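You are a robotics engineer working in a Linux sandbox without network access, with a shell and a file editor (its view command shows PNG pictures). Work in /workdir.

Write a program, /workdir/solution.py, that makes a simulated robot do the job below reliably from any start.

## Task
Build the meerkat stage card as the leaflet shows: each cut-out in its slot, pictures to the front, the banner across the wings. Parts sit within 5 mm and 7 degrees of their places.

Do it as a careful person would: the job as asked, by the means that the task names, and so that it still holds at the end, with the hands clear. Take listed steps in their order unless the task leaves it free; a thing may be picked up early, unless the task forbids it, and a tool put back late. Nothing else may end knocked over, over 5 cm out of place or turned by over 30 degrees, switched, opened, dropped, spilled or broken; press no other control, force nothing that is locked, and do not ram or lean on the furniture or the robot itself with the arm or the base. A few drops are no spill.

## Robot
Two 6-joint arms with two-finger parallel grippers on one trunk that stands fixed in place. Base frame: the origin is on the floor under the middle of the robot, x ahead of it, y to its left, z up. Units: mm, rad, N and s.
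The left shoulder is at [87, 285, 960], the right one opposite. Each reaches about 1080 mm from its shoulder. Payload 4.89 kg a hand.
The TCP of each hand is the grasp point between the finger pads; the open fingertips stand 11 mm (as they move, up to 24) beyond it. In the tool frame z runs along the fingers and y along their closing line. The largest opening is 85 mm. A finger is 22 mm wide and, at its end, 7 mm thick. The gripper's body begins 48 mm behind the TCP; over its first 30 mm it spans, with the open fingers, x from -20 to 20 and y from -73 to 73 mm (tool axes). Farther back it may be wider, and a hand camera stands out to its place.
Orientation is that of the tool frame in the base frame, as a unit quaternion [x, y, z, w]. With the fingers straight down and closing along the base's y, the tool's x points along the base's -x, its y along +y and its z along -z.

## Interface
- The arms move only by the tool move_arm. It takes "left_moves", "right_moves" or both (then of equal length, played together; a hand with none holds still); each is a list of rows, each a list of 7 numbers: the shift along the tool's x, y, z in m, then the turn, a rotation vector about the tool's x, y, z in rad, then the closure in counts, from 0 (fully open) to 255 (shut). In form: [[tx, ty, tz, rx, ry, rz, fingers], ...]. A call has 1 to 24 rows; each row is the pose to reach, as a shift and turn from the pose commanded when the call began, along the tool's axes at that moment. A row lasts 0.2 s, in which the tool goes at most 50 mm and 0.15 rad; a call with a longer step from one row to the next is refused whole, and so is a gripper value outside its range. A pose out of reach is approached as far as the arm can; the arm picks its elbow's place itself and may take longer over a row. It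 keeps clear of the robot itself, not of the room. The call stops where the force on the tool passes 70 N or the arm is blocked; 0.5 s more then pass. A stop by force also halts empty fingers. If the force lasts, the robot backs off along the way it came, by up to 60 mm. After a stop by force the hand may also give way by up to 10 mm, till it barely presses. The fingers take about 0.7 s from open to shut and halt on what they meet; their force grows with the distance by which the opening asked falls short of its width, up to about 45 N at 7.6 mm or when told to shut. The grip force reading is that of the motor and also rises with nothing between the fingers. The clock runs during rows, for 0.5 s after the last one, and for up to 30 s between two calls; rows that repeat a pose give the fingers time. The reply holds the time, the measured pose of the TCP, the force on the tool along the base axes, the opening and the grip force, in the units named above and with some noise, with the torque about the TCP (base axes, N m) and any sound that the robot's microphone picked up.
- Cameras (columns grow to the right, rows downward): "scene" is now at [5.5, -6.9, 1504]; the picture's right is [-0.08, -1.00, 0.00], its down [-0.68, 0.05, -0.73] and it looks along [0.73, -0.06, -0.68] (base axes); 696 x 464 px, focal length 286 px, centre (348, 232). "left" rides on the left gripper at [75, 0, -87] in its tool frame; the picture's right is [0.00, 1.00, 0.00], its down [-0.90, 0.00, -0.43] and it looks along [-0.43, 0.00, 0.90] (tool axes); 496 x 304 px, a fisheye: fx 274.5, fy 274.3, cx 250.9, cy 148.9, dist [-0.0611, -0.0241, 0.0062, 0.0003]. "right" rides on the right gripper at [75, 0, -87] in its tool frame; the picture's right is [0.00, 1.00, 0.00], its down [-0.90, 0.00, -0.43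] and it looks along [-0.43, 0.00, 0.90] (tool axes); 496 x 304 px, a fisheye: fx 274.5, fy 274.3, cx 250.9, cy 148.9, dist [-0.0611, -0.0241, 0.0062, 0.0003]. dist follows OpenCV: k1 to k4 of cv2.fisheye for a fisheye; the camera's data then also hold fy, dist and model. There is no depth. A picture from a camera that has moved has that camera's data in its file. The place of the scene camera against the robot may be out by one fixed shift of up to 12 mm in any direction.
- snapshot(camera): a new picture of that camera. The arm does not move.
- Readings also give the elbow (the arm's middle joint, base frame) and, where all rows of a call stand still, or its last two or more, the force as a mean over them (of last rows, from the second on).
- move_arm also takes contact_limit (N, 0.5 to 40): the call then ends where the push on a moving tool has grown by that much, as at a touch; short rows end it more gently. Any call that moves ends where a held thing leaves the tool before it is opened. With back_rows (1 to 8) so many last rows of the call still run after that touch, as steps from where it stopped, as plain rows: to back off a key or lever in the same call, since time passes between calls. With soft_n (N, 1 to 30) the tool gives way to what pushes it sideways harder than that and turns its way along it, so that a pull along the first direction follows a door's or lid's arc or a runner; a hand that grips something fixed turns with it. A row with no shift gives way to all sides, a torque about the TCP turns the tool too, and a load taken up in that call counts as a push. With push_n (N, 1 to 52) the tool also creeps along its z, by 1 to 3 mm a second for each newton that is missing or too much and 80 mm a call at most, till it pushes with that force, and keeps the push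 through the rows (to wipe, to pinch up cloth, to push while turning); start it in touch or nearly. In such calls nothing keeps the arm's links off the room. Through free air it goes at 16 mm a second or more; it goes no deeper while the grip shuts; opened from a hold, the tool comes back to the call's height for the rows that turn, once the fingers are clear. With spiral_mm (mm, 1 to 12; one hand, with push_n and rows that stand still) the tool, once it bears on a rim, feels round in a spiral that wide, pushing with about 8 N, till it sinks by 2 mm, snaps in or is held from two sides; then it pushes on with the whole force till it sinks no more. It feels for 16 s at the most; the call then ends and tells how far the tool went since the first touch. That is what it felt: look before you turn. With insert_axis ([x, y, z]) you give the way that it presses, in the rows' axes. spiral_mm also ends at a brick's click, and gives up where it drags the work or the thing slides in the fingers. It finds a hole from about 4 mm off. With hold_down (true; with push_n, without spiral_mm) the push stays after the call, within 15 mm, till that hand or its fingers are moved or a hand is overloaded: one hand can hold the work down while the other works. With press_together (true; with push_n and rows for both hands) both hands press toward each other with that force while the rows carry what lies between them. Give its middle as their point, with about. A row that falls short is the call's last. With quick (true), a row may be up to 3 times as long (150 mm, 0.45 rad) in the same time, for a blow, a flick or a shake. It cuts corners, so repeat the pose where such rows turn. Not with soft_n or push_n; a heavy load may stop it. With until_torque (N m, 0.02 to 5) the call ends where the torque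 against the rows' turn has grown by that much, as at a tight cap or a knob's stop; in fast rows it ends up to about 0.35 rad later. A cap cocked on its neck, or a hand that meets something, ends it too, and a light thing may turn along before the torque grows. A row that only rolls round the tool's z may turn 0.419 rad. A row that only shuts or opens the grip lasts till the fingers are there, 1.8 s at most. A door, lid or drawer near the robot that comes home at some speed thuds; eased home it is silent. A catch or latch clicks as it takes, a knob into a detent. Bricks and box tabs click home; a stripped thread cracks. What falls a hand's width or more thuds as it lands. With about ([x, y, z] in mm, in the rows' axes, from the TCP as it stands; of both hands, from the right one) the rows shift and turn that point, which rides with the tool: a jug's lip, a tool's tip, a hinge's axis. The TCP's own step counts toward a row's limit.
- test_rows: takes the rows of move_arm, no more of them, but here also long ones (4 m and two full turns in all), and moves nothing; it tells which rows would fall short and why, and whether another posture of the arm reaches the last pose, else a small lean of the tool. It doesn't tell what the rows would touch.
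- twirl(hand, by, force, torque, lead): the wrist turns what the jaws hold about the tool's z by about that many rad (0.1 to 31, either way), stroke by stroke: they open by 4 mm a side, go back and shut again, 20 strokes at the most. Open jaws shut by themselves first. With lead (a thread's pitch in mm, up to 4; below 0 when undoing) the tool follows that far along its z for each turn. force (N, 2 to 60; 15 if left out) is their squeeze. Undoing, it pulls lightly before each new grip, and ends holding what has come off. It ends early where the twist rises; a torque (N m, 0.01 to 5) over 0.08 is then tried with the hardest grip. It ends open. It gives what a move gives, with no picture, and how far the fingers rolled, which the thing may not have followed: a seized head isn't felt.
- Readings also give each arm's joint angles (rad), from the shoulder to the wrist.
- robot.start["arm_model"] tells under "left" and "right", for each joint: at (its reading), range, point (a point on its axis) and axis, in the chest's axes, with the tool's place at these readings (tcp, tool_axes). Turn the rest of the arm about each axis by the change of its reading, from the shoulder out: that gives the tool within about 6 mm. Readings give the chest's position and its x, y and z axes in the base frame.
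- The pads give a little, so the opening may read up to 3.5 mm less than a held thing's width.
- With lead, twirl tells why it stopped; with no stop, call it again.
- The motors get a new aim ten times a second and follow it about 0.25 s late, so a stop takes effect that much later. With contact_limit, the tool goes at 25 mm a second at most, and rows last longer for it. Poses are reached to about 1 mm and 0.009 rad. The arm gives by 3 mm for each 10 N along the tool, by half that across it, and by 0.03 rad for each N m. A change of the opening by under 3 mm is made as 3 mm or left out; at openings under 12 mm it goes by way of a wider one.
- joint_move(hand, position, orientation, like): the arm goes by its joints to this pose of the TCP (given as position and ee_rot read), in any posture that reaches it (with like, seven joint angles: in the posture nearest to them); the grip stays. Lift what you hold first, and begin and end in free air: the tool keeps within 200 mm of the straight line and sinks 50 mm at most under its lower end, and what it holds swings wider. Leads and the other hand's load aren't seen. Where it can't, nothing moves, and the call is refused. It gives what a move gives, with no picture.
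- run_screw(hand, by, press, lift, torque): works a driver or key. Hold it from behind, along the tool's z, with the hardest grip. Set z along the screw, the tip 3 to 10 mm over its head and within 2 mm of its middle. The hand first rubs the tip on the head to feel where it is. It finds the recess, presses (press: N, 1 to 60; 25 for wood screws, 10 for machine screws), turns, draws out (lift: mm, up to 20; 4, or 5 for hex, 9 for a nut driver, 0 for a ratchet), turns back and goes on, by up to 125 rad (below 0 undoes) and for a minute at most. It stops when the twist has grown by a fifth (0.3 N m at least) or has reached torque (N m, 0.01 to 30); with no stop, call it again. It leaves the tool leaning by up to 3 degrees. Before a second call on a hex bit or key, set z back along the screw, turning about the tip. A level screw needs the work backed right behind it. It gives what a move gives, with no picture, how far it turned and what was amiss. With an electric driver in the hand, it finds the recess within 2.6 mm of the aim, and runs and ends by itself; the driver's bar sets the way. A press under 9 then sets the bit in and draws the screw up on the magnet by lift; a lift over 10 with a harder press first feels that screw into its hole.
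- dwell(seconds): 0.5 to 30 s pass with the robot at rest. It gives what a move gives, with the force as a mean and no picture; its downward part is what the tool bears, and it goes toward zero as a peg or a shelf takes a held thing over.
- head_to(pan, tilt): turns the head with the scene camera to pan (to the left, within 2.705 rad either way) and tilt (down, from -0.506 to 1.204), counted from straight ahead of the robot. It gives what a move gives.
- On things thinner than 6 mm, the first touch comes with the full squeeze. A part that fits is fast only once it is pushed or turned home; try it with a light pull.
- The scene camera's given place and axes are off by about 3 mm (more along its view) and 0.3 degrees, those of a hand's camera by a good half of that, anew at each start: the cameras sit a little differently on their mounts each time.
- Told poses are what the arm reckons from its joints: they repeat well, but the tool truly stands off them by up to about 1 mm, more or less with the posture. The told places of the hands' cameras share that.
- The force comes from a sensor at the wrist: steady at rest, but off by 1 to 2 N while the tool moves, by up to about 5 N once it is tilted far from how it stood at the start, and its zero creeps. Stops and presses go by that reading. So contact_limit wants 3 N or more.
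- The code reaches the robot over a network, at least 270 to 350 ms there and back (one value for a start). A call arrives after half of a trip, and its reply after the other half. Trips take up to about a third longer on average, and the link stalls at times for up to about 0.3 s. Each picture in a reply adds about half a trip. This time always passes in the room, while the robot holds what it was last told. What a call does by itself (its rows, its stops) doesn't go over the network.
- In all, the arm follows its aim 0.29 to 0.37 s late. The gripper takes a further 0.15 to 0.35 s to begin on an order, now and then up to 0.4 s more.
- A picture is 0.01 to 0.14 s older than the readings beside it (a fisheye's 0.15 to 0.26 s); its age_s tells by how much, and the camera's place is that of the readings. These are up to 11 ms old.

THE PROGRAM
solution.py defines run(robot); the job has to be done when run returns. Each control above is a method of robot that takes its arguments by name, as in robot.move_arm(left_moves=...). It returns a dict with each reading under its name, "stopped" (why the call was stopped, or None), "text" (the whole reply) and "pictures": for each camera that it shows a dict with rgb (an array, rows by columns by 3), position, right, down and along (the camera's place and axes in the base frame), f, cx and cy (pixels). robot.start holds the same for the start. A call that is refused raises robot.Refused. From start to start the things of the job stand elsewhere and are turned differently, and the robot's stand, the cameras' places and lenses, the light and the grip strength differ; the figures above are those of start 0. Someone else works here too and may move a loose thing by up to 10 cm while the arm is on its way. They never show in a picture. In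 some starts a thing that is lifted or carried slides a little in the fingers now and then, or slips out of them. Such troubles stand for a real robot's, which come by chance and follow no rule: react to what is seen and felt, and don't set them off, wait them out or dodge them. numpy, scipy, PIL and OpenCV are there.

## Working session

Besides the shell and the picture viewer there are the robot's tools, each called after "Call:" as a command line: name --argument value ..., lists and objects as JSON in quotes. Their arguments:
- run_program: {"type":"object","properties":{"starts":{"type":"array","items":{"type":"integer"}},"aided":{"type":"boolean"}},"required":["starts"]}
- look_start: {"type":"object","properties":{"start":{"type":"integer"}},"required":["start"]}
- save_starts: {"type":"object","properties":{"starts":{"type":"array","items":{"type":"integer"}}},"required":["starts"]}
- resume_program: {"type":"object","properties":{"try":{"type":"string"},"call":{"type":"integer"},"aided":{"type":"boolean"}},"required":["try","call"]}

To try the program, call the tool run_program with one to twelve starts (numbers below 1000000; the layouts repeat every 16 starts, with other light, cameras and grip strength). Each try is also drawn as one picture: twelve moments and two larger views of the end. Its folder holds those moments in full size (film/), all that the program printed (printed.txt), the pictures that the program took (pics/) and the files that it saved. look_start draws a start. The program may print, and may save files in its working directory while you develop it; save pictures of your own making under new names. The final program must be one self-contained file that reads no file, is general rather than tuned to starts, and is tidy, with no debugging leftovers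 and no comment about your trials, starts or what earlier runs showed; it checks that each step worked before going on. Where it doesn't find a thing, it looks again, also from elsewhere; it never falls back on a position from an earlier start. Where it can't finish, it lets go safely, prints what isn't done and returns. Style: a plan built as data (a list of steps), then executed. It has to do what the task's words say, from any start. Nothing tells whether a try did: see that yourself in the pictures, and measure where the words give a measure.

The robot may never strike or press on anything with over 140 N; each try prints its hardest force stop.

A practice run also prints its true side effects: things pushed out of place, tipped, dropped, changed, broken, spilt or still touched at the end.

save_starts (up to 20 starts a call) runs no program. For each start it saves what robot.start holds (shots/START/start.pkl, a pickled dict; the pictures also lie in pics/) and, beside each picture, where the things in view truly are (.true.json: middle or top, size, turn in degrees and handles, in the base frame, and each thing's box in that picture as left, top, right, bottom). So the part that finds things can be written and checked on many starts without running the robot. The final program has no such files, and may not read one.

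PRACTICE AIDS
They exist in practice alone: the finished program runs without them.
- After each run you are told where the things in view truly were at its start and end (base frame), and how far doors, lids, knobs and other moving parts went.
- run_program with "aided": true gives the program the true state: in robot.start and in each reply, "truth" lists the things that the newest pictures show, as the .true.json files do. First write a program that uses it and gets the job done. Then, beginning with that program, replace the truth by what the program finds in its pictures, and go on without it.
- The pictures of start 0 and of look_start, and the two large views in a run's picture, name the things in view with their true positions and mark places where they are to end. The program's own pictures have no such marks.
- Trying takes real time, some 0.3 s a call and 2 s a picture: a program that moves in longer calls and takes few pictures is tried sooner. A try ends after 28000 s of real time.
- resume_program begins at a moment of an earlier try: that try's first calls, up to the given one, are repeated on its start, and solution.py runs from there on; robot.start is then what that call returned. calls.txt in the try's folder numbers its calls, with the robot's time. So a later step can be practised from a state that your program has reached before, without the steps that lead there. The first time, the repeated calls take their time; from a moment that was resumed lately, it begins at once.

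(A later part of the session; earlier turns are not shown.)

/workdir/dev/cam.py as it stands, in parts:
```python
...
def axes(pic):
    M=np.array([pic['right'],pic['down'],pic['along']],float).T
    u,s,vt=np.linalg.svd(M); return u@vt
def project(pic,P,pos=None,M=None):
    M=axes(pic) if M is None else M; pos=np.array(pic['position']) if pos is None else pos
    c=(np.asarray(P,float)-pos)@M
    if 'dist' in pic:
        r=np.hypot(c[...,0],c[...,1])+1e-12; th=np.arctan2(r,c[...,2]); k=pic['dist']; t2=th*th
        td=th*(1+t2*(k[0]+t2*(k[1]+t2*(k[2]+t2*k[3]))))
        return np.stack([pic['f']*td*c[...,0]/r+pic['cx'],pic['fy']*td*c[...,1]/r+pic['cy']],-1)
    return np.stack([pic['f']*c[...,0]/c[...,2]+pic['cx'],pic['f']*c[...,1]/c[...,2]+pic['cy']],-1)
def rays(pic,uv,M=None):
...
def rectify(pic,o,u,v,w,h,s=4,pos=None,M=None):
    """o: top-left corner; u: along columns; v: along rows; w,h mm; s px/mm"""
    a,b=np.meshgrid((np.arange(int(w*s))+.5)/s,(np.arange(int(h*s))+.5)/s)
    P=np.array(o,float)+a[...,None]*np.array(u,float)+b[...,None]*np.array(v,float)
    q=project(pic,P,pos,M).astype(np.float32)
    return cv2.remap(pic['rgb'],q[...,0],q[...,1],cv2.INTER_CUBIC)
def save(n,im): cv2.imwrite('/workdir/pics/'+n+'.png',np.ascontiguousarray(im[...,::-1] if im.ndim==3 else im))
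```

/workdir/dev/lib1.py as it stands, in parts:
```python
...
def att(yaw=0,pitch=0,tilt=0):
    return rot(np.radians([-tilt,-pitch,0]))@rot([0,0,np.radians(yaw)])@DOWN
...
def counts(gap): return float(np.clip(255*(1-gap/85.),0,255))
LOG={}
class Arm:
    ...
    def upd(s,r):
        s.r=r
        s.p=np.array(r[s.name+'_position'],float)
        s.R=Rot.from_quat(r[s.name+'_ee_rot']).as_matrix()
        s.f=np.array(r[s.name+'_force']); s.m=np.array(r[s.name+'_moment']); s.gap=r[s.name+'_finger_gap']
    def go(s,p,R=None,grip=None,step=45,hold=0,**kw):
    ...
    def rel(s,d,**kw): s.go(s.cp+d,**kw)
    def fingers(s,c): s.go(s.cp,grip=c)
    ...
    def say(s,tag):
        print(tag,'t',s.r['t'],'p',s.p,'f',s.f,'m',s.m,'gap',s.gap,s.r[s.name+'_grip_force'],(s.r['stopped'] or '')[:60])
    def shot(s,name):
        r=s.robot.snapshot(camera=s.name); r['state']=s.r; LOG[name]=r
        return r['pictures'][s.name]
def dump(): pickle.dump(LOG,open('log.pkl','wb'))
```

```bash
cd /workdir; cat > dev/cal1.py <<'EOF'
import sys; sys.path.insert(0,'/workdir/dev')
from cam import *
from scipy.optimize import least_squares
from scipy.ndimage import map_coordinates, gaussian_filter1d
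np.set_printoptions(precision=2,suppress=True,linewidth=200)
log=pickle.load(open('/workdir/runs/005_start0/log.pkl','rb'))
S=dict(sky=(77,0,96),sun=(49,-48,22),high=(21,48,50),low=(21,-48,44),tree=(-7,58,28),mound=(-7,-68,32),trot=(-35,56,36),stand=(-35,0,30),pup=(-35,-46,25),
 gl=(-65,70,34),bo=(-65,24,26),al=(-65,-22,20),gr=(-65,-70,34),wl=(-65,110,-36),wr=(-65,-110,-36))
def rect(x,y,a,b,st=3):
    P=[];N=[];I=[]
    for k,(n,h,l) in enumerate([((1,0),a,b),((-1,0),a,b),((0,1),b,a),((0,-1),b,a)]):
        m=max(2,int(l/st))
        for t in np.linspace(-l/2+2,l/2-2,m):
            P.append([x+n[0]*h/2+abs(n[1])*t,y+n[1]*h/2+abs(n[0])*t,0]); N.append([*n,0]); I.append(k)
    return P,N,I
P=[];N=[];I=[]
for j,(x,y,l) in enumerate(list(S.values())+[(0,0,0)]):
    p,n,i=rect(x,y,*((10,l) if l>0 else (-l,10))) if l else rect(0,0,190,250,8)
    P+=p;N+=n;I+=[4*j+k for k in i]
P=np.array(P,float);N=np.array(N,float);I=np.array(I)
def measure(pic,pos,M,W,Nw,w):
    s=np.arange(-w-1,w+1.01,.25)
    q=project(pic,W[:,None]+s[None,:,None]*Nw[:,None],pos,M)
    im=pic['rgb'].astype(np.float32)
    c=cv2.remap(im,q[...,0].astype(np.float32),q[...,1].astype(np.float32),cv2.INTER_CUBIC)
    ok=(q[...,0].min(1)>8)&(q[...,0].max(1)<488)&(q[...,1].min(1)>3)&(q[...,1].max(1)<300)&(c[:,-1].max(-1)>90)
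    ref=c[:,-1]; g=gaussian_filter1d(c,2,axis=1,order=1,mode='nearest')
    # chroma+luma gradient
    r=np.linalg.norm(g,axis=-1)
    k=r[:,4:-4].argmax(1)+4; ar=np.arange(len(k))
    a,b,cc=r[ar,k-1],r[ar,k],r[ar,k+1]
    ok&=(b>a)&(b>cc)&(b>2)
    off=s[k]+.25*np.clip(.5*(a-cc)/(a-2*b+cc-1e-9),-1,1)
    return off,ok
out={}
for hand in('right','left'):
    pics=[log['cal_%s_%d'%(hand,i)]['pictures'][hand] for i in range(9)]
    def cam(pic,x,d=np.zeros(6)):
        M=axes(pic); return np.array(pic['position'])+M@x[:3]+d[:3], Rot.from_rotvec(d[3:]/1000).as_matrix()@M@Rot.from_rotvec(x[3:6]/1000).as_matrix()
    def plinth(x): return np.array([820,0,758])+x[6:9],Rot.from_rotvec(x[9:12]/1000).as_matrix()
    x=np.zeros(12)
    if hand=='right': x[:2]=[2,0]
    for w in(4,3,2,1.5,1.5):
        o,R=plinth(x); obs=[]
        for pic in pics:
            pos,M=cam(pic,x); W=P@R.T+o; Nw=N@R.T
            off,ok=measure(pic,pos,M,W,Nw,w)
            obs.append((ok,rays(pic,project(pic,(W+off[:,None]*Nw)[ok],pos,M),np.eye(3))))
        def res1(x,pic,ok,d,dd=np.zeros(6)):
            o,R=plinth(x); pos,M=cam(pic,x,dd); c=(pos-o)@R; dw=d@M.T@R
            return ((c-dw*(c[2]/dw[:,2:])-P[ok])*N[ok]).sum(1)
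        f=lambda x: np.concatenate([res1(x,p,*o) for p,o in zip(pics,obs)])
        r=least_squares(f,x,loss='cauchy',f_scale=.4); x=r.x
    print(hand,x,np.median(abs(r.fun)))
    allr=[];alli=[]
    for pic,(ok,d) in zip(pics,obs):
        q=least_squares(lambda dd:np.r_[res1(x,pic,ok,d,dd),dd[3:]*.05],np.zeros(6),loss='cauchy',f_scale=.3)
        print('  ',q.x,ok.sum(),np.median(abs(q.fun)).round(2)); allr.append(q.fun[:-3]); alli.append(I[ok])
    allr=np.concatenate(allr);alli=np.concatenate(alli)
    for j,n in enumerate(list(S)+['plinth']):
        m=[np.median(allr[alli==4*j+k]) for k in range(4)]
        print(n,'dx %.2f dy %.2f  sx %.2f sy %.2f'%((m[0]-m[1])/2,(m[2]-m[3])/2,m[0]+m[1],m[2]+m[3]),end=' | ')
    print()
    out[hand]=x
    pic=pics[5 if hand=='left' else 4]; pos,M=cam(pic,x); o,R=plinth(x)
    out[hand+'im']=rectify(pic,o+R@[30,(125 if hand=='left' else 5),0],R@[0,-1,0],R@[-1,0,0],130,120,6,pos,M)
pickle.dump(out,open('/workdir/dev/cal0.pkl','wb'))
save('a',np.hstack([out['leftim'],out['rightim']]))
EOF
python3 dev/cal1.py
```

```text
right [ -3.41  10.21 -20.     1.51  29.99 -56.44   2.11   0.07  24.75   2.08   1.75  61.28] 0.14900820056001152
   [ 0.03  0.06  0.02 -1.32 -0.02 -0.69] 456 0.13
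   [-0.29  0.69  0.03 -2.63 -1.11  0.15] 475 0.14
   [ 0.55 -0.57  0.51  2.58  1.89 -0.2 ] 466 0.14
   [ 0.02  0.49 -0.1  -1.53  0.04 -0.87] 497 0.13
   [ 0.49  0.4   0.37 -2.2   2.3  -0.02] 458 0.09
   [ 0.38 -0.11 -0.11  0.91  2.22 -0.32] 455 0.08
   [ 0.32 -0.29 -0.28  0.92  2.46  0.3 ] 452 0.09
   [-0.26  0.35  0.08 -0.98 -0.44 -0.84] 457 0.09
   [-0.17  0.03 -0.07 -0.24 -0.22  0.47] 446 0.09
sky dx 0.02 dy -0.02  sx 0.08 sy -0.08 | sun dx 0.05 dy -0.02  sx 0.03 sy -0.04 | high dx 0.03 dy -0.06  sx 0.01 sy -0.10 | low dx 0.02 dy 0.03  sx 0.05 sy 0.01 | tree dx -0.03 dy -0.01  sx -0.08 sy -0.20 | mound dx 0.05 dy 0.05  sx -0.16 sy -0.23 | trot dx -0.01 dy -0.03  sx -0.12 sy -0.14 | stand dx 0.02 dy 0.02  sx -0.03 sy -0.09 | pup dx -0.02 dy 0.03  sx -0.08 sy -0.15 | gl dx 0.05 dy -0.11  sx -0.15 sy -0.22 | bo dx 0.05 dy -0.01  sx -0.14 sy -0.06 | al dx 0.02 dy 0.03  sx -0.16 sy -0.07 | gr dx 0.04 dy 0.09  sx -0.13 sy -0.23 | wl dx 0.02 dy -0.08  sx -0.44 sy -0.31 | wr dx 0.02 dy 0.12  sx -0.49 sy -0.34 | plinth dx -0.86 dy -0.01  sx 0.34 sy 0.31 | 
left [ 2.8   0.5   0.46  2.64  1.24  0.21  1.8   0.26  0.87  2.33  1.58 -3.35] 0.13065281184712418
   [-0.02  0.09  0.18 -0.19 -0.62 -0.52] 524 0.13
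   [ 0.06 -0.29 -0.29  0.87  0.63  0.3 ] 478 0.14
   [-0.43  0.1   0.31  0.12 -2.49 -0.16] 495 0.1
   [ 0.13  0.05  0.07 -0.07  1.11 -0.42] 497 0.13
   [ 0.19  0.26  0.01 -1.01  1.13  0.16] 457 0.1
   [ 0.   -0.    0.19  0.77  0.82  0.82] 460 0.1
   [ 0.07 -0.69  0.4   3.19  0.63  0.3 ] 439 0.08
   [ 0.22  0.1   0.06 -0.71  1.59 -0.33] 464 0.07
   [ 0.14 -0.42  0.39  2.03  1.03  0.41] 468 0.08
sky dx 0.04 dy 0.06  sx 0.11 sy -0.05 | sun dx 0.03 dy -0.02  sx 0.20 sy 0.07 | high dx 0.03 dy -0.01  sx 0.07 sy 0.15 | low dx -0.00 dy 0.02  sx 0.04 sy 0.09 | tree dx -0.02 dy 0.01  sx 0.08 sy -0.04 | mound dx -0.03 dy 0.03  sx -0.03 sy -0.05 | trot dx -0.01 dy -0.05  sx -0.03 sy 0.00 | stand dx 0.00 dy -0.01  sx 0.00 sy 0.01 | pup dx 0.00 dy -0.00  sx -0.07 sy -0.02 | gl dx 0.04 dy -0.08  sx -0.08 sy -0.03 | bo dx 0.05 dy -0.01  sx -0.04 sy 0.02 | al dx 0.05 dy -0.01  sx -0.13 sy 0.00 | gr dx 0.05 dy 0.07  sx -0.09 sy -0.07 | wl dx 0.06 dy -0.02  sx -0.12 sy -0.02 | wr dx 0.11 dy 0.01  sx -0.17 sy -0.16 | plinth dx -0.87 dy 0.02  sx 0.18 sy 0.16 | 
```

View /workdir/pics/a.png

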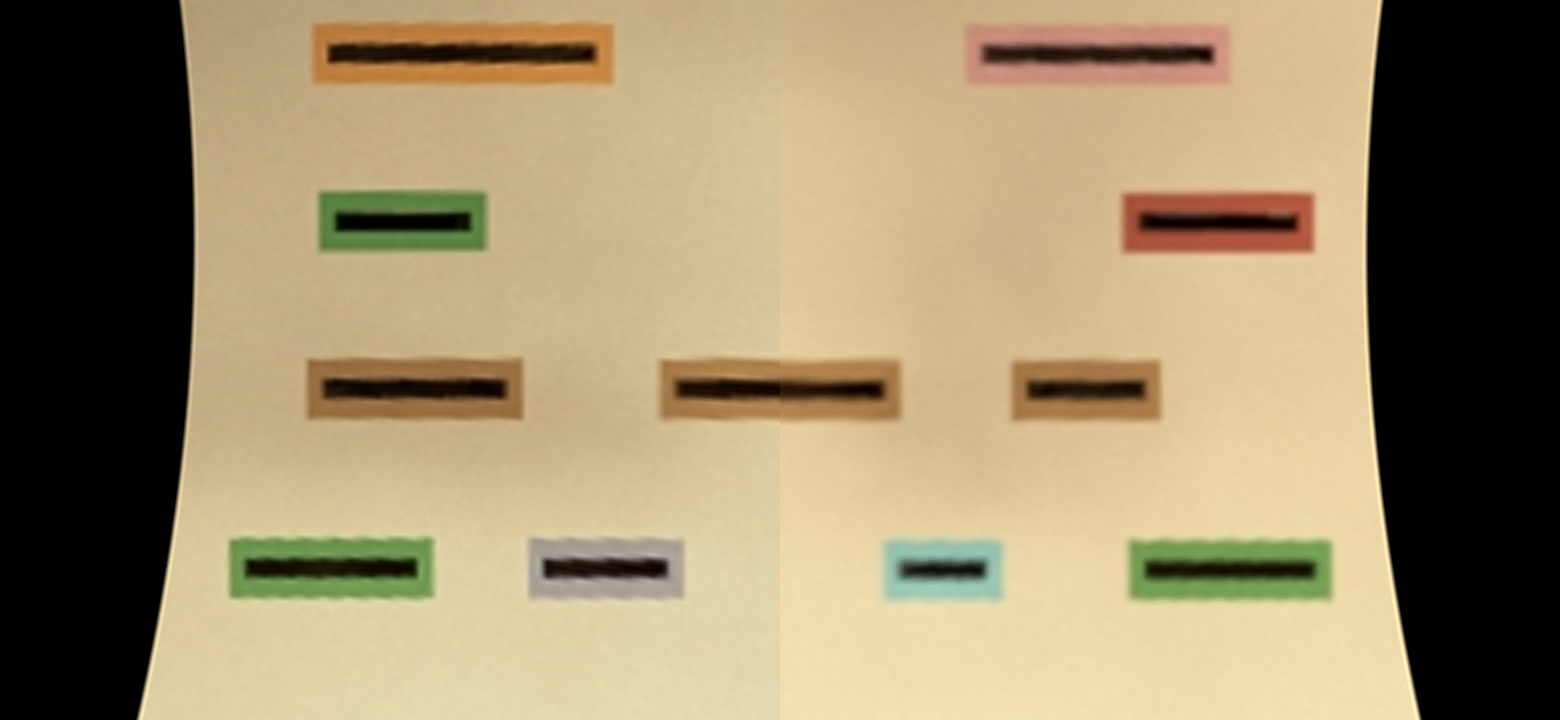

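```bash
cd /workdir; sed -i 's/f=lambda x: np.concatenate(\[res1(x,p,\*o) for p,o in zip(pics,obs)\])/f=lambda x: np.concatenate([res1(x,p,*o) for p,o in zip(pics,obs)]); f0=f; f=lambda x,f0=f0: np.r_[f0(x),np.repeat(np.r_[x[8],x[11]]*.1,300)]/' dev/cal1.py; python3 dev/cal1.py | grep "^right\|^left"
cat dev/lib1.py > solution.py; cat >> solution.py <<'EOF'

def run(robot):
    L=Arm(robot,'left'); R=Arm(robot,'right')
    P=[('pup',695,213,798,-3,9),('boulder',695,275,780,0,8),('grass',695,335,780,0,8),('low',750,230,800,-25,9),('trot',750,330,809,-16,12),
       ('stand',805,337,835,1,9),('mound',805,275,818,0,10),('aloe',805,213,791,0,9),('sun',860,235,855,0,9),('wing',860,335,878,0,14),
       ('banner',750,-295,782,0,8),('high',805,-335,810,22,9),('tree',860,-240,843,0,8)]
    for name,x,y,top,dy,dep in P:
        A,B=(L,R) if y>0 else (R,L)
        sg=np.sign(y); G=att(-90*sg)
        if name in('pup','banner'):
            A.go([600,350*sg,1020],att(),0); B.go([560,-300*sg,1050],att(),0)
        # standing in the rack
        A.go([x-100,y,1020],att(0,0),0)
        h=(top+758)/2; pit=35; C=np.array([x-140,y,h+85]); Rr=att(0,pit)
        if name in('sun','wing','tree'): pit=55; C=np.array([x-150,y,h+45]); Rr=att(0,pit)
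        A.go(C-Rr@[75,0,-87],Rr,hold=2); A.shot(name+'_rack')
        A.go([x-100,y,1020],att(0,0))
        z=top-dep+24
        A.go([x,y+dy,1000],G,counts(18)); A.go([x,y+dy,z+20]); A.go([x,y+dy,z],step=6,contact_limit=8); A.fingers(255)
        A.rel([0,0,20],step=5); A.go([x,y+dy,1020])
        # face up over the blue table in front of the plinth
        hh=(top-744)/2-dep+24
        A.go([760,100*sg,1020]); A.go([700,dy+0,865+hh]); A.say(name)
        pit=20; Rr=att(0,pit); C=np.array([700-(150 if name=='banner' else 150),0,865+60])
        Rr=att(0,42); B.go(C-Rr@[75,0,-87]-[60,0,-40],Rr,0);B.go(C-Rr@[75,0,-87],Rr,hold=2)
        B.shot(name+'_face'); LOG[name+'_face']['holder']=A.r
        B.rel([-60,-100*sg,60])
        A.go([760,100*sg,1020]); A.go([x,y+dy,1020]); A.go([x,y+dy,z+18]); A.rel([0,0,-18],step=2,contact_limit=4)
        if A.r['stopped']:
            A.upd(robot.move_arm(**{A.name+'_moves':[[0,0,0,0,0,0,255]]*2},push_n=4,spiral_mm=3)); A.cp=A.p.copy()
        A.fingers(counts(18)); A.go([x,y+dy,1020])
        dump()
EOF
```

```text
right [ 1.19 -0.65  2.26  0.66  3.4  -1.22  2.14 -0.56  0.04  2.23  1.35  0.01] 0.1273717390507203
left [ 2.56  0.33  0.76  2.52  2.63 -2.78  1.8   0.31  0.53  2.32  1.56 -0.04] 0.10953127784615901
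```

Call:
run_program --starts '[0]'

```text
start 0: the program ran to its end; ended at 578 s after 292 calls; force stops 0; side effects: none; picture: runs/008_start0/film.png
truly, at the start (base frame, mm): sky panel middle [915.0, 275.0, 807.0], turned -90.0 degrees; sun cut-out middle [860.0, 235.0, 800.0], turned -90.0 degrees; high dune cut-out middle [805.0, -335.0, 777.0], turned -90.0 degrees; low dune cut-out middle [750.0, 230.0, 772.0], turned -90.0 degrees; tree cut-out middle [860.0, -240.0, 793.0], turned -90.0 degrees; termite mound cut-out middle [805.0, 275.0, 781.0], turned -90.0 degrees; trotting meerkat cut-out middle [750.0, 330.0, 777.0], turned -90.0 degrees; standing meerkat cut-out middle [805.0, 337.0, 790.0], turned -90.0 degrees; meerkat pup cut-out middle [695.0, 213.0, 771.0], turned -90.0 degrees; grass cut-out middle [695.0, 335.0, 762.0], turned -90.0 degrees; grass cut-out middle [805.0, -225.0, 762.0], turned -90.0 degrees; boulder cut-out middle [695.0, 275.0, 762.0], turned -90.0 degrees; aloe cut-out middle [805.0, 213.0, 768.0], turned -90.0 degrees; purple wing middle [860.0, 335.0, 811.0], turned -90.0 degrees; purple wing middle [860.0, -350.0, 811.0], turned -90.0 degrees; greeting banner middle [750.0, -295.0, 763.0], turned -90.0 degrees
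truly, at the end (base frame, mm): sky panel middle [915.0, 275.0, 807.0], turned -90.0 degrees; sun cut-out middle [858.0, 235.0, 800.0], turned -90.0 degrees; high dune cut-out middle [805.0, -335.0, 777.0], turned -90.0 degrees; low dune cut-out middle [750.0, 230.0, 772.0], turned -90.0 degrees; tree cut-out middle [862.0, -240.0, 793.0], turned -90.0 degrees; termite mound cut-out middle [805.0, 275.0, 781.0], turned -90.0 degrees; trotting meerkat cut-out middle [750.0, 329.0, 777.0], turned -90.0 degrees; standing meerkat cut-out middle [805.0, 337.0, 790.0], turned -90.0 degrees; meerkat pup cut-out middle [695.0, 213.0, 771.0], turned -90.0 degrees; grass cut-out middle [695.0, 336.0, 762.0], turned -90.0 degrees; grass cut-out middle [805.0, -225.0, 762.0], turned -90.0 degrees; boulder cut-out middle [695.0, 274.0, 762.0], turned -90.0 degrees; aloe cut-out middle [805.0, 213.0, 768.0], turned -90.0 degrees; purple wing middle [861.0, 335.0, 811.0], turned -90.0 degrees; purple wing middle [860.0, -350.0, 811.0], turned -90.0 degrees; greeting banner middle [750.0, -295.0, 763.0], turned -90.0 degrees
pup t 27.8 p [699.9  -2.7 906.9] f [ 0.4 -0.1  0.2] m [0.   0.07 0.02] gap 2.8 39.1 
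boulder t 74.9 p [700.2   0.1 899.5] f [ 0.7 -0.2  0. ] m [0.02 0.13 0.01] gap 2.8 39.2 
grass t 119.0 p [699.9   0.5 899.6] f [ 1.1 -0.3  0.2] m [0.03 0.16 0.01] gap 2.8 39.5 
low t 161.6 p [700.  -24.8 907.8] f [ 1.  -0.2 -0.7] m [0.01 0.18 0.01] gap 2.8 40.0 
trot t 204.7 p [700.2 -15.7 909.8] f [ 0.2 -0.2  0.3] m [0.01 0.06 0.02] gap 3.2 40.4 
stand t 248.0 p [700.    0.9 926. ] f [ 0.7 -0.3 -0.2] m [0.02 0.13 0.01] gap 3.2 39.6 
mound t 289.7 p [700.2   0.1 916.5] f [ 0.5 -0.1  0.5] m [0.   0.09 0.02] gap 2.8 39.9 
aloe t 330.9 p [699.5  -0.5 904.2] f [ 0.5 -0.7  0.2] m [0.09 0.1  0.02] gap 3.2 39.2 
sun t 372.2 p [699.9  -0.2 936.5] f [ 1.2 -0.6 -0.1] m [0.07 0.19 0.01] gap 3.2 39.2 
wing t 421.5 p [698.8   0.8 942.9] f [ 0.9 -0.7 -0.3] m [0.08 0.17 0.01] gap 2.8 40.3 
banner t 466.5 p [700.    0.6 898.5] f [ 0.3 -0.2  0.4] m [ 0.05  0.03 -0.02] gap 2.8 39.7 
high t 514.4 p [699.6  22.3 911.3] f [ 0.8 -0.8  0.1] m [ 0.12  0.1  -0.02] gap 2.8 39.6 
tree t 559.5 p [698.6   0.5 928.8] f [ 0.  -0.4 -0.2] m [ 0.07  0.01 -0.01] gap 2.8 39.3
```

```bash
cd /workdir; cat > dev/trace.py <<'EOF'
import sys; sys.path.insert(0,'/workdir/dev')
from cam import *
log=pickle.load(open('/workdir/runs/008_start0/log.pkl','rb')); cal=pickle.load(open('/workdir/dev/cal0.pkl','rb'))
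P=[('pup',695,213,798,-3,9),('boulder',695,275,780,0,8),('grass',695,335,780,0,8),('low',750,230,800,-25,9),('trot',750,330,809,-16,12),
       ('stand',805,337,835,1,9),('mound',805,275,818,0,10),('aloe',805,213,791,0,9),('sun',860,235,855,0,9),('wing',860,335,878,0,14),
       ('banner',750,-295,782,0,8),('high',805,-335,810,22,9),('tree',860,-240,843,0,8)]
def cam(r):
    hand,pic=list(r['pictures'].items())[0]; x=cal[hand]; M=axes(pic)
    return pic,np.array(pic['position'])+M@x[:3],M@Rot.from_rotvec(x[3:6]/1000).as_matrix()
def views(name,s=8):
    _,x,y,top,dy,dep=[p for p in P if p[0]==name][0]
    W={'banner':126,'low':50,'high':50,'tree':40}.get(name,27); H=top-758+4
    pic,pos,M=cam(log[name+'_rack']); a=rectify(pic,[x-1.5+.6,y+W,758+H],[0,-1,0],[0,0,-1],2*W,H+18,s,pos,M)
    r=log[name+'_face']; h=r['holder'][('left' if y>0 else 'right')+'_position']
    pic,pos,M=cam(r); b=rectify(pic,[h[0]-1.5,h[1]-dy+W,h[2]-24+dep+4],[0,-1,0],[0,0,-1],2*W,H+18,s,pos,M)
    return a,b,W,H
def grid(im,W,H,s):
    im=(255*(im/255.)**.8).astype(np.uint8); g=im.copy()
    for u in range(-W//10*10+10,W,10):
        cv2.line(g,((u+W)*s,0),((u+W)*s,9999),(255,0,0) if u==0 else (0,0,255),1); cv2.putText(im,str(u),((u+W)*s+2,im.shape[0]-4),0,.4,(255,0,0))
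    for v in range(-10,H,10):
        cv2.line(g,(0,(H-v)*s),(9999,(H-v)*s),(255,0,0) if v==0 else (0,0,255),1); cv2.putText(im,str(v),(2,(H-v)*s-2),0,.4,(255,0,0))
    return cv2.addWeighted(im,.7,g,.3,0)
def sheet(rows):
    R=[]
    for r in rows:
        h=max(i.shape[0] for i in r); R.append(np.hstack([np.pad(i,((h-i.shape[0],4),(0,4),(0,0))) for i in r]))
    W=max(r.shape[1] for r in R); return np.vstack([np.pad(r,((0,0),(0,W-r.shape[1]),(0,0))) for r in R])
if __name__=='__main__':
    def two(n,s=8):
        a,b,W,H=views(n,s); return [grid(a,W,H,s),grid(b,W,H,s)]
    save('a',sheet([two('pup')+two('trot'),two('stand')+two('mound')]))
    save('b',sheet([two('aloe',7)+two('boulder',7)+two('grass',7)[1:],two('sun',5)+two('wing',5)+two('tree',5)]))
    save('c',sheet([two('low',5)+two('high',5),two('banner',7)[1:]]))
EOF
python3 dev/trace.py
```

```text
(no output)
```

View /workdir/pics/a.png

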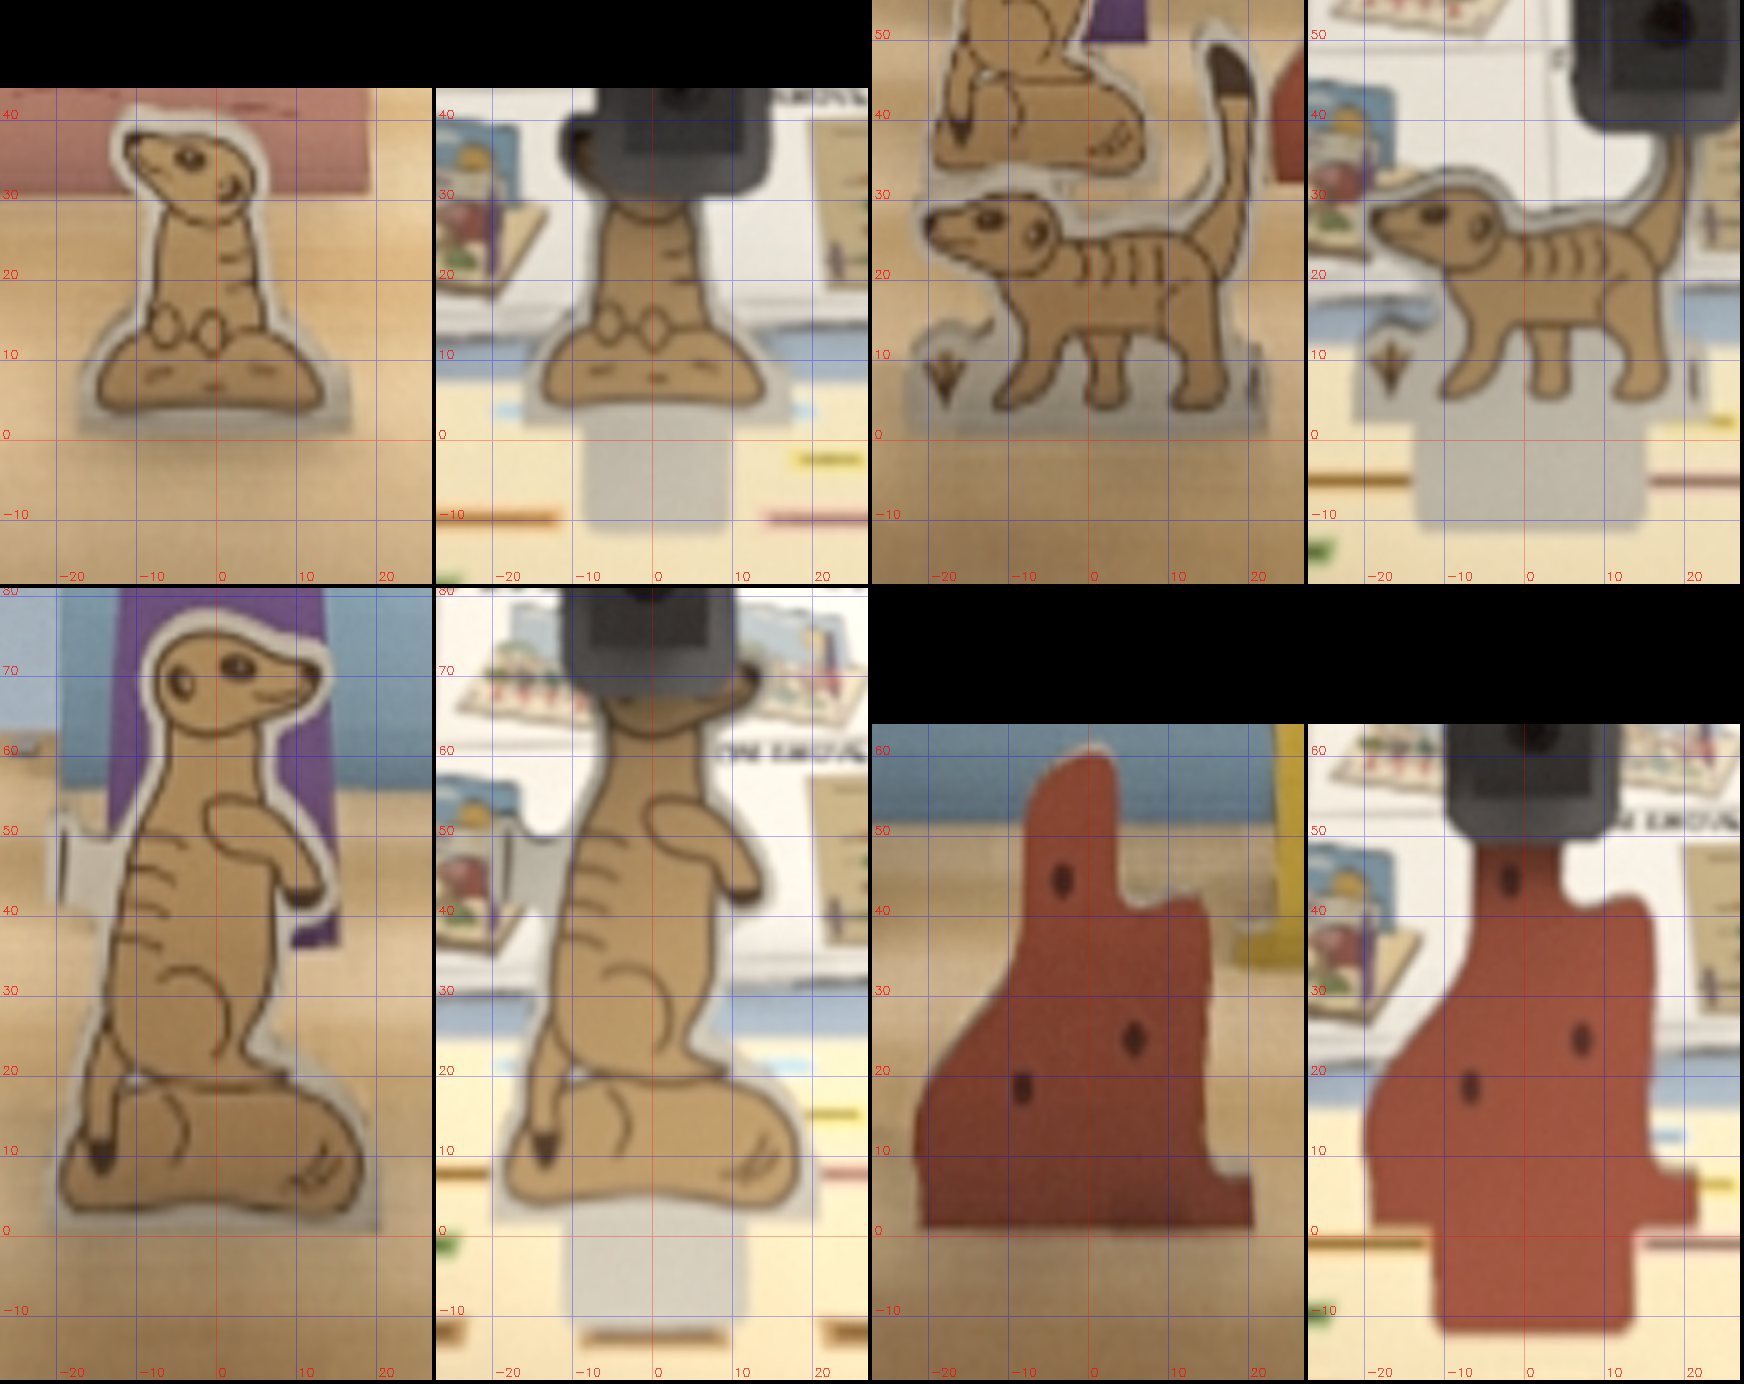

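View /workdir/pics/b.png

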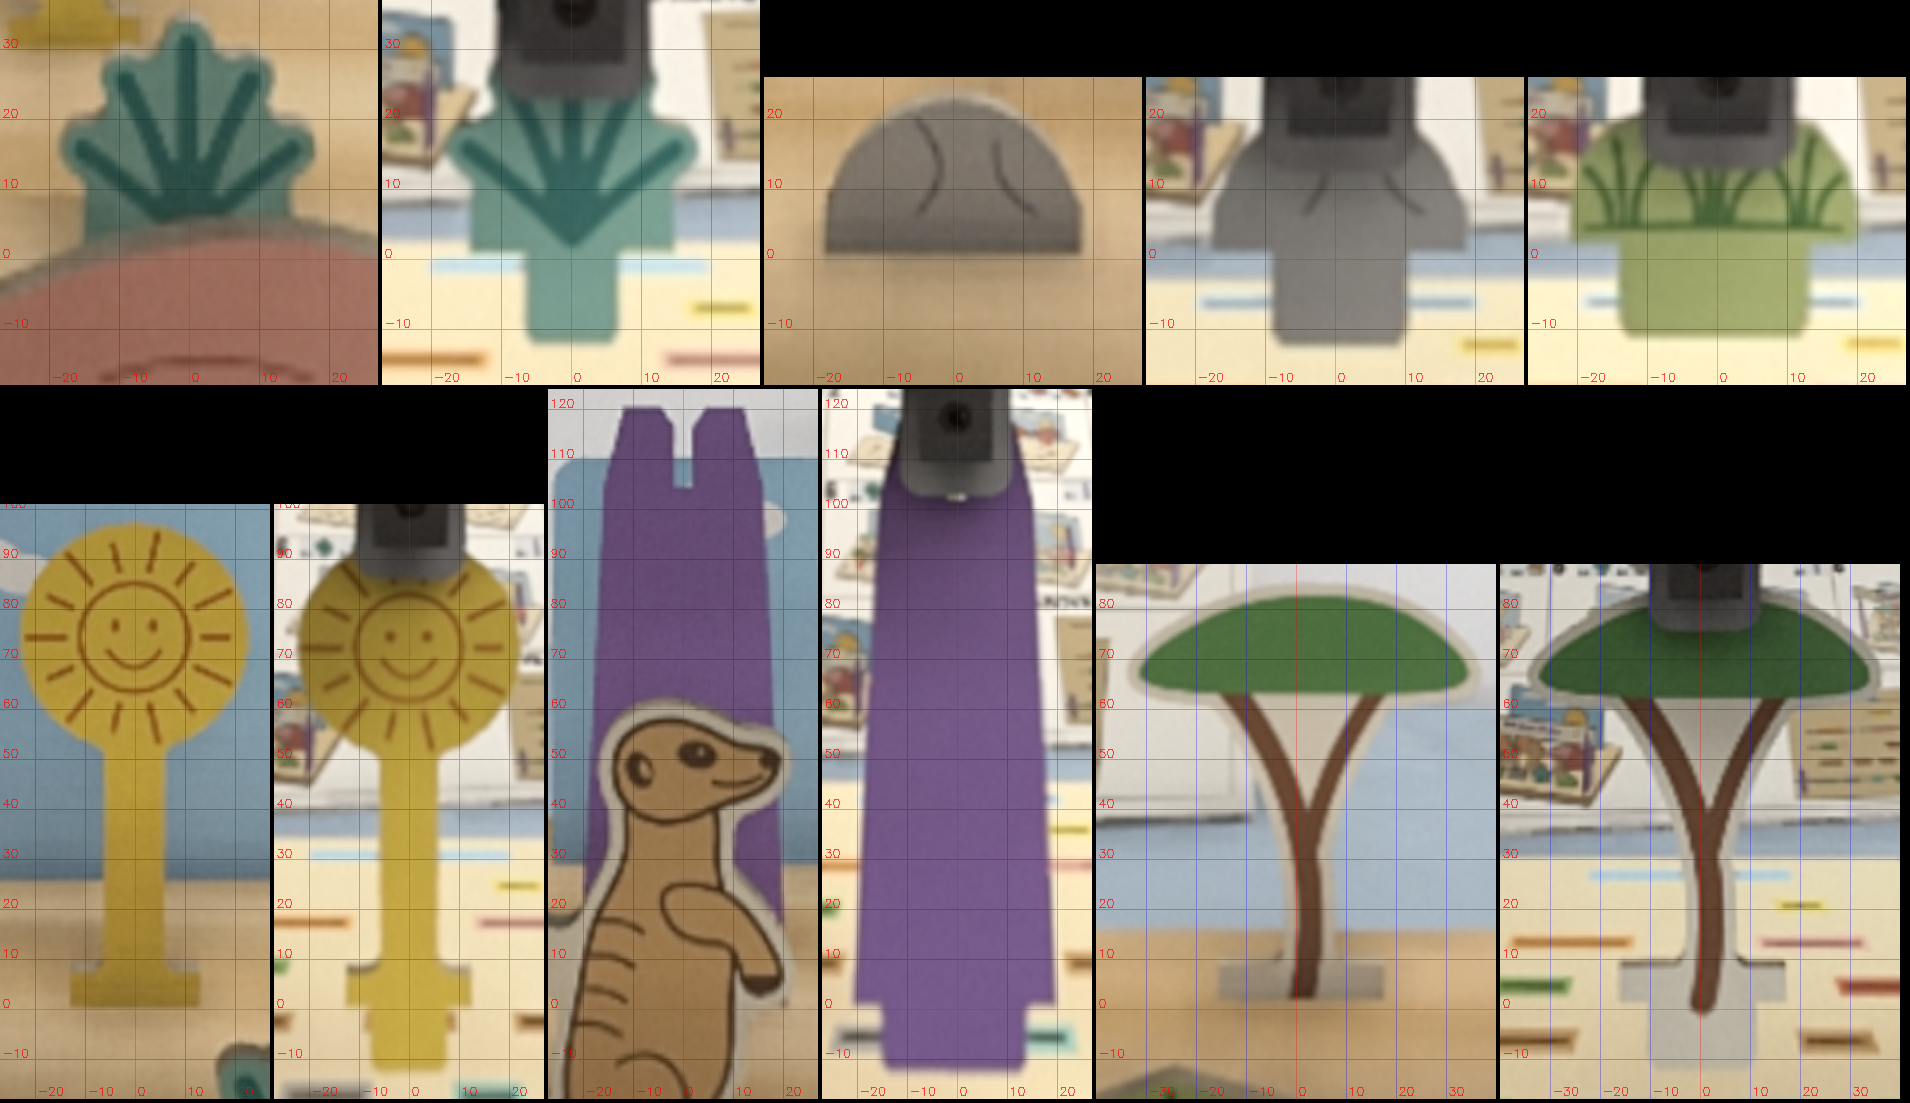

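View /workdir/pics/c.png

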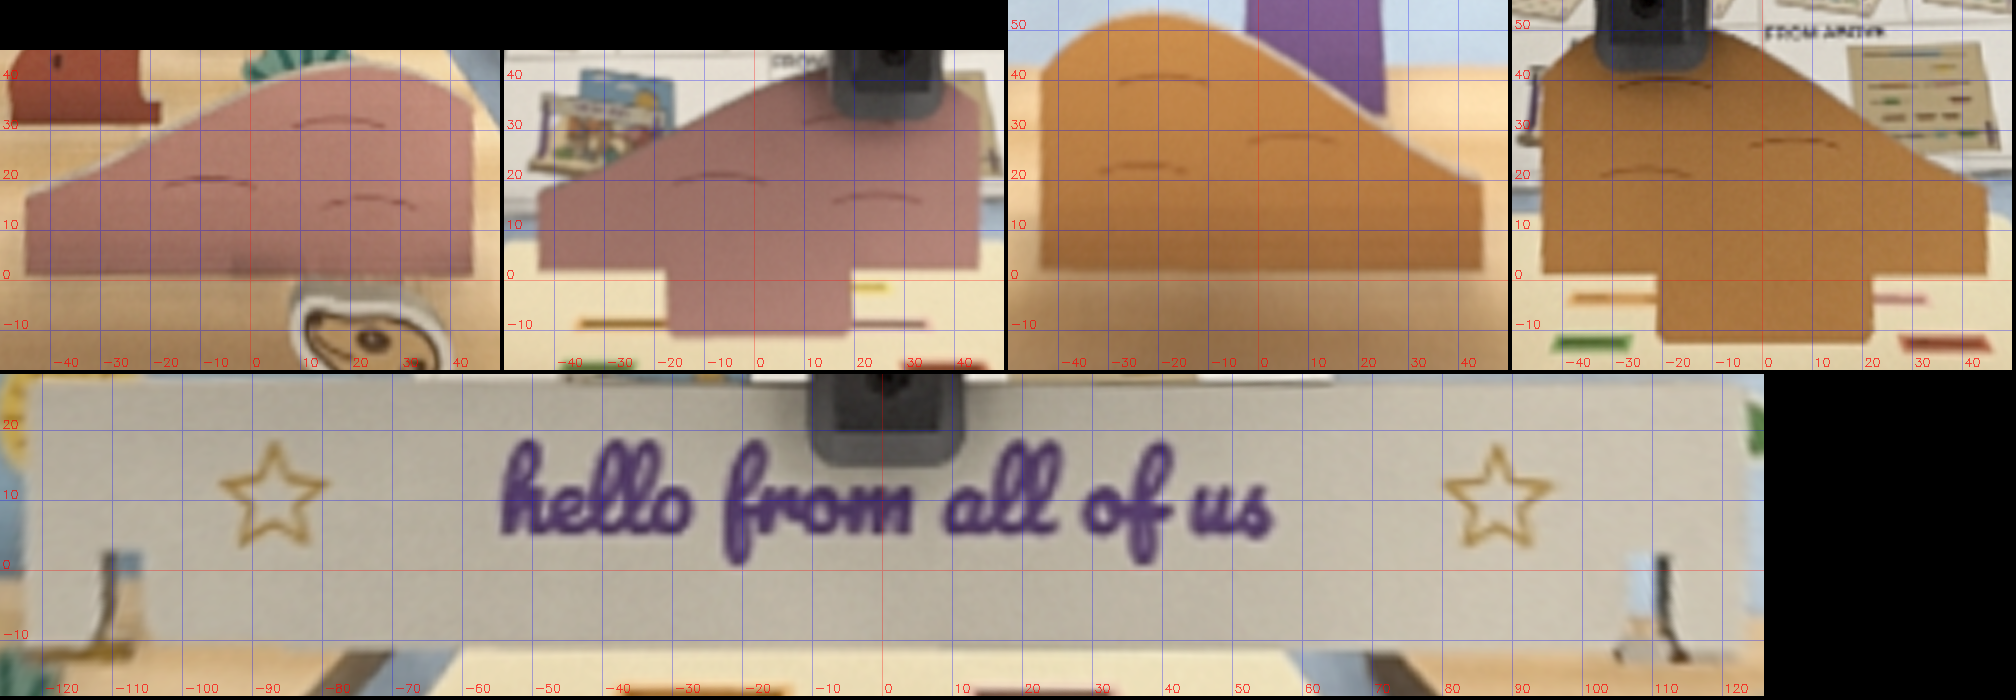

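```bash
cd /workdir; cat > dev/shapes0.py <<'EOF'
# rough traces: (u right, v above the shoulder line), tab width, figure polygon
import numpy as np
def mirror(h): return [(-u,v) for u,v in h]+[(u,v) for u,v in h[::-1] if u]
SH=dict(
 sky=(90,mirror([(95,0),(95,106),(93,110),(89,112)])),
 sun=(16,mirror([(13,0),(13,7),(6,7),(6,52),(13,55),(19,61),(22.3,68.5),(23,75),(21.5,82),(17,89.5),(11,94),(4,96.7)])),
 high=(44,[(-45,0),(-45,40),(-40,45),(-32,49.5),(-22,52),(-12,50.5),(-2,46),(10,39),(22,30),(34,22.5),(45,17.5),(45,0)]),
 low=(38,[(-45,0),(-45,15.5),(-30,21.5),(-15,30),(0,37),(10,40),(22,41.3),(34,39),(45,33),(45,0)]),
 tree=(22,[(-2,-1),(-1.5,15),(-2,30),(-5,42),(-10,54),(-16,62),(-31,62.3),(-33.5,64.5),(-32,69),(-22,76),(-10,80.5),(2,81.7),(14,80),(25,74.5),(32,68),(33.5,64.5),(31,62.3),(17,62),(10,52),(5,40),(3,30),(3.5,15),(2,-1)]),
 mound=(26,[(-20.5,0),(-21.3,13),(-19,20),(-12,27.5),(-8.5,33),(-7.7,40),(-7.5,52),(-5,57.5),(0,60),(3,58.5),(4,54),(4,42),(6,39.8),(12,41),(14.5,40),(15.5,34),(14.5,12),(15.5,7.5),(21,7),(21,0)]),
 trot=(30,[(-11.5,3),(-8,7),(-7.5,12),(-11,18),(-18,22),(-20.5,25.5),(-19,27.5),(-10,29.7),(-5,28),(-3,24),(8,25),(13,24),(16.5,29),(17.5,38),(15.5,46.5),(17.5,48.5),(20.3,44),(20.3,32),(19,24),(16.5,18),(17.5,4),(11,3),(12,8),(9,12.5),(-2,12.5),(-4,7),(-8,3)]),
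 stand=(24,[(-19,3),(-19,8),(-16.5,16),(-14,26),(-13,38),(-10,50),(-6,58),(-6,64),(-7.5,69),(-5,73.5),(0,75),(7,72),(12,71.5),(13,68.5),(10,65.5),(5,63.5),(6,55),(11,49),(13.5,43),(11,40.5),(8,42),(7,30),(3.5,23),(9,19),(16,15),(18.7,9),(17,3.5),(12,2),(0,3.7),(-14,2.3)]),
 pup=(19,[(-14.3,3),(-13,8),(-8.5,12.5),(-7.5,20),(-6,28),(-11,34),(-10.5,37),(-3,37),(3,35),(5.3,30.5),(4.5,26),(6.5,13),(12,8),(14,3.5),(12,2.5),(0,3.3)]),
 grass=(28,mirror([(21,0),(21,7),(18,13.5),(13.5,18.5),(7,20),(0,22)])),
 boulder=(20,mirror([(18.5,0),(18.2,7),(15.5,13),(11,18),(5.5,21),(0,21.7)])),
 aloe=(14,mirror([(15,0),(15,10),(18,13),(18,16.5),(15,19),(11.5,20),(12,26),(9,28),(4,28),(2.5,32),(0,33)])),
 wing=(30,mirror([(21,0),(16,104),(12,120),(5,120),(2,116),(2,104)])),
 banner=(0,mirror([(105.5,-14),(107.5,-9),(107.5,0),(112.5,0),(112.5,-9),(114.5,-14),(124,-14),(124,24)])),
)
EOF
cat > dev/snap.py <<'EOF'
import sys; sys.path.insert(0,'/workdir/dev')
from trace import *
import trace as T
from shapes0 import SH
from scipy.optimize import least_squares
from scipy.ndimage import gaussian_filter1d
np.set_printoptions(precision=2,suppress=True,linewidth=200)
def samples(poly,closed=True,st=1.):
    poly=np.array(poly,float); P=[];N=[];I=[];Tt=[]
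    for i in range(len(poly)-(not closed)):
        a,b=poly[i],poly[(i+1)%len(poly)]; L=np.linalg.norm(b-a); t=(b-a)/L
        m=max(1,int(L/st))
        for k in (np.arange(m)+.5)/m: P.append(a+k*(b-a)); N.append([-t[1],t[0]]); I.append(i); Tt.append(k)
    return np.array(P),np.array(N),np.array(I),np.array(Tt)
def meas(im,W,H,P,N,w):
    s=np.arange(-w-.5,w+.51,.125); Q=P[:,None]+s[None,:,None]*N[:,None]
    c=cv2.remap(im.astype(np.float32),((Q[...,0]+W)*8-.5).astype(np.float32),((H-Q[...,1])*8-.5).astype(np.float32),cv2.INTER_LINEAR,borderMode=cv2.BORDER_REPLICATE)
    g=gaussian_filter1d(c,2,axis=1,order=1,mode='nearest'); r=np.linalg.norm(g,axis=-1); k=r.argmax(1)
    return s[k],(k>3)&(k<len(s)-4)&(r.max(1)>2)
ims=[]
for name,(tw,poly) in SH.items():
    if name=='sky': continue
    a,b,W,H=views(name); _,x,y,top,dy,dep=[p for p in T.P if p[0]==name][0]
    tab=[(tw/2,0),(tw/2,-14),(-tw/2,-14),(-tw/2,0)] if tw else poly
    # offset of the face view from the tab
    P,N,I,_=samples(tab,False); d=np.array([.3,2,0,0])
    for w in (2.5,1.5,1.2):
        o,ok=meas(b,W,H,P+d[:2],N,w); A=np.c_[N,abs(N[:,0])/2,N[:,1]*P[:,0]-N[:,0]*(P[:,1]+7)]
        e=least_squares(lambda e:(A@e-o)[ok],np.zeros(4),loss='cauchy',f_scale=.3).x; d[:2]+=e[:2]
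    P,N,I,Tt=samples(poly); out=[]
    for im,d0 in((b,d[:2].copy()),(a,np.array([0,1.]))):
        sel=np.ones(len(P),bool) if im is a else P[:,1]<top-758-dep-4
        if tw: sel&=~((abs(P[:,1])<.1)&(abs(P[:,0])<tw/2+1))
        for w in(2,1.2,1.2):
            o,ok=meas(im,W,H,P+d0,N,w); ok&=sel
            d0+=least_squares(lambda e:np.r_[(N@e-o)[ok],e*.01],np.zeros(2),loss='cauchy',f_scale=.4).x
        out.append(d0)
    print(name,'tab',d[:2],'dw %.2f rot %.1f'%(e[2],np.degrees(e[3])),'figure-tab',out[0]-d[:2],'rack',out[1])
    for im,d0 in((a,out[1]),(b,d[:2])):
        im=im.copy()
        for pl in (poly,tab): cv2.polylines(im,[np.int32((np.c_[(np.array(pl)+d0)[:,0]+W,H-(np.array(pl)+d0)[:,1]]*8-.5)*16)],pl is poly,(255,0,255),1,cv2.LINE_AA,4)
        ims.append(cv2.resize(im,None,fx=.55,fy=.55,interpolation=cv2.INTER_AREA))
save('a',sheet([ims[0:2]+ims[6:8]+ims[12:14]+ims[22:24][1:],ims[2:5:2]+ims[8:12],ims[14:22]]))
EOF
python3 dev/snap.py
```

```text
sun tab [-0.19  1.44] dw -0.84 rot 2.1 figure-tab [ 0.22 -2.13] rack [-0.16  0.27]
high tab [0.54 1.18] dw -0.64 rot -0.0 figure-tab [-0.07 -0.23] rack [1.38 1.69]
low tab [1.02 2.61] dw -0.82 rot 0.7 figure-tab [ 0.75 -0.66] rack [-0.12  0.78]
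tree tab [0.39 1.81] dw -0.04 rot -0.2 figure-tab [ 0.67 -1.34] rack [1.7  1.31]
mound tab [1.17 1.71] dw -0.63 rot 0.1 figure-tab [-0.04 -0.47] rack [-0.35  1.  ]
trot tab [0.72 2.42] dw -0.61 rot 0.0 figure-tab [ 0.02 -0.48] rack [-0.13  1.35]
stand tab [0.38 0.28] dw -0.64 rot 0.1 figure-tab [0.27 0.81] rack [-0.12  0.42]
pup tab [0.58 2.32] dw -0.31 rot -0.8 figure-tab [ 0.1  -0.94] rack [-0.23  0.94]
grass tab [-0.41  2.73] dw -0.64 rot -0.1 figure-tab [-0.35 -0.52] rack [0.06 0.48]
boulder tab [0.7  1.59] dw -0.65 rot -0.5 figure-tab [-0.01 -0.61] rack [-0.03  0.8 ]
aloe tab [0.14 1.94] dw -0.77 rot 0.1 figure-tab [-0.09 -0.92] rack [-0.21  1.29]
wing tab [-0.64  1.54] dw -1.12 rot -0.6 figure-tab [-0.28 -1.  ] rack [0.06 0.35]
banner tab [0.59 2.92] dw -1.76 rot -0.3 figure-tab [ 0.82 -0.45] rack [-0.77  2.89]
```

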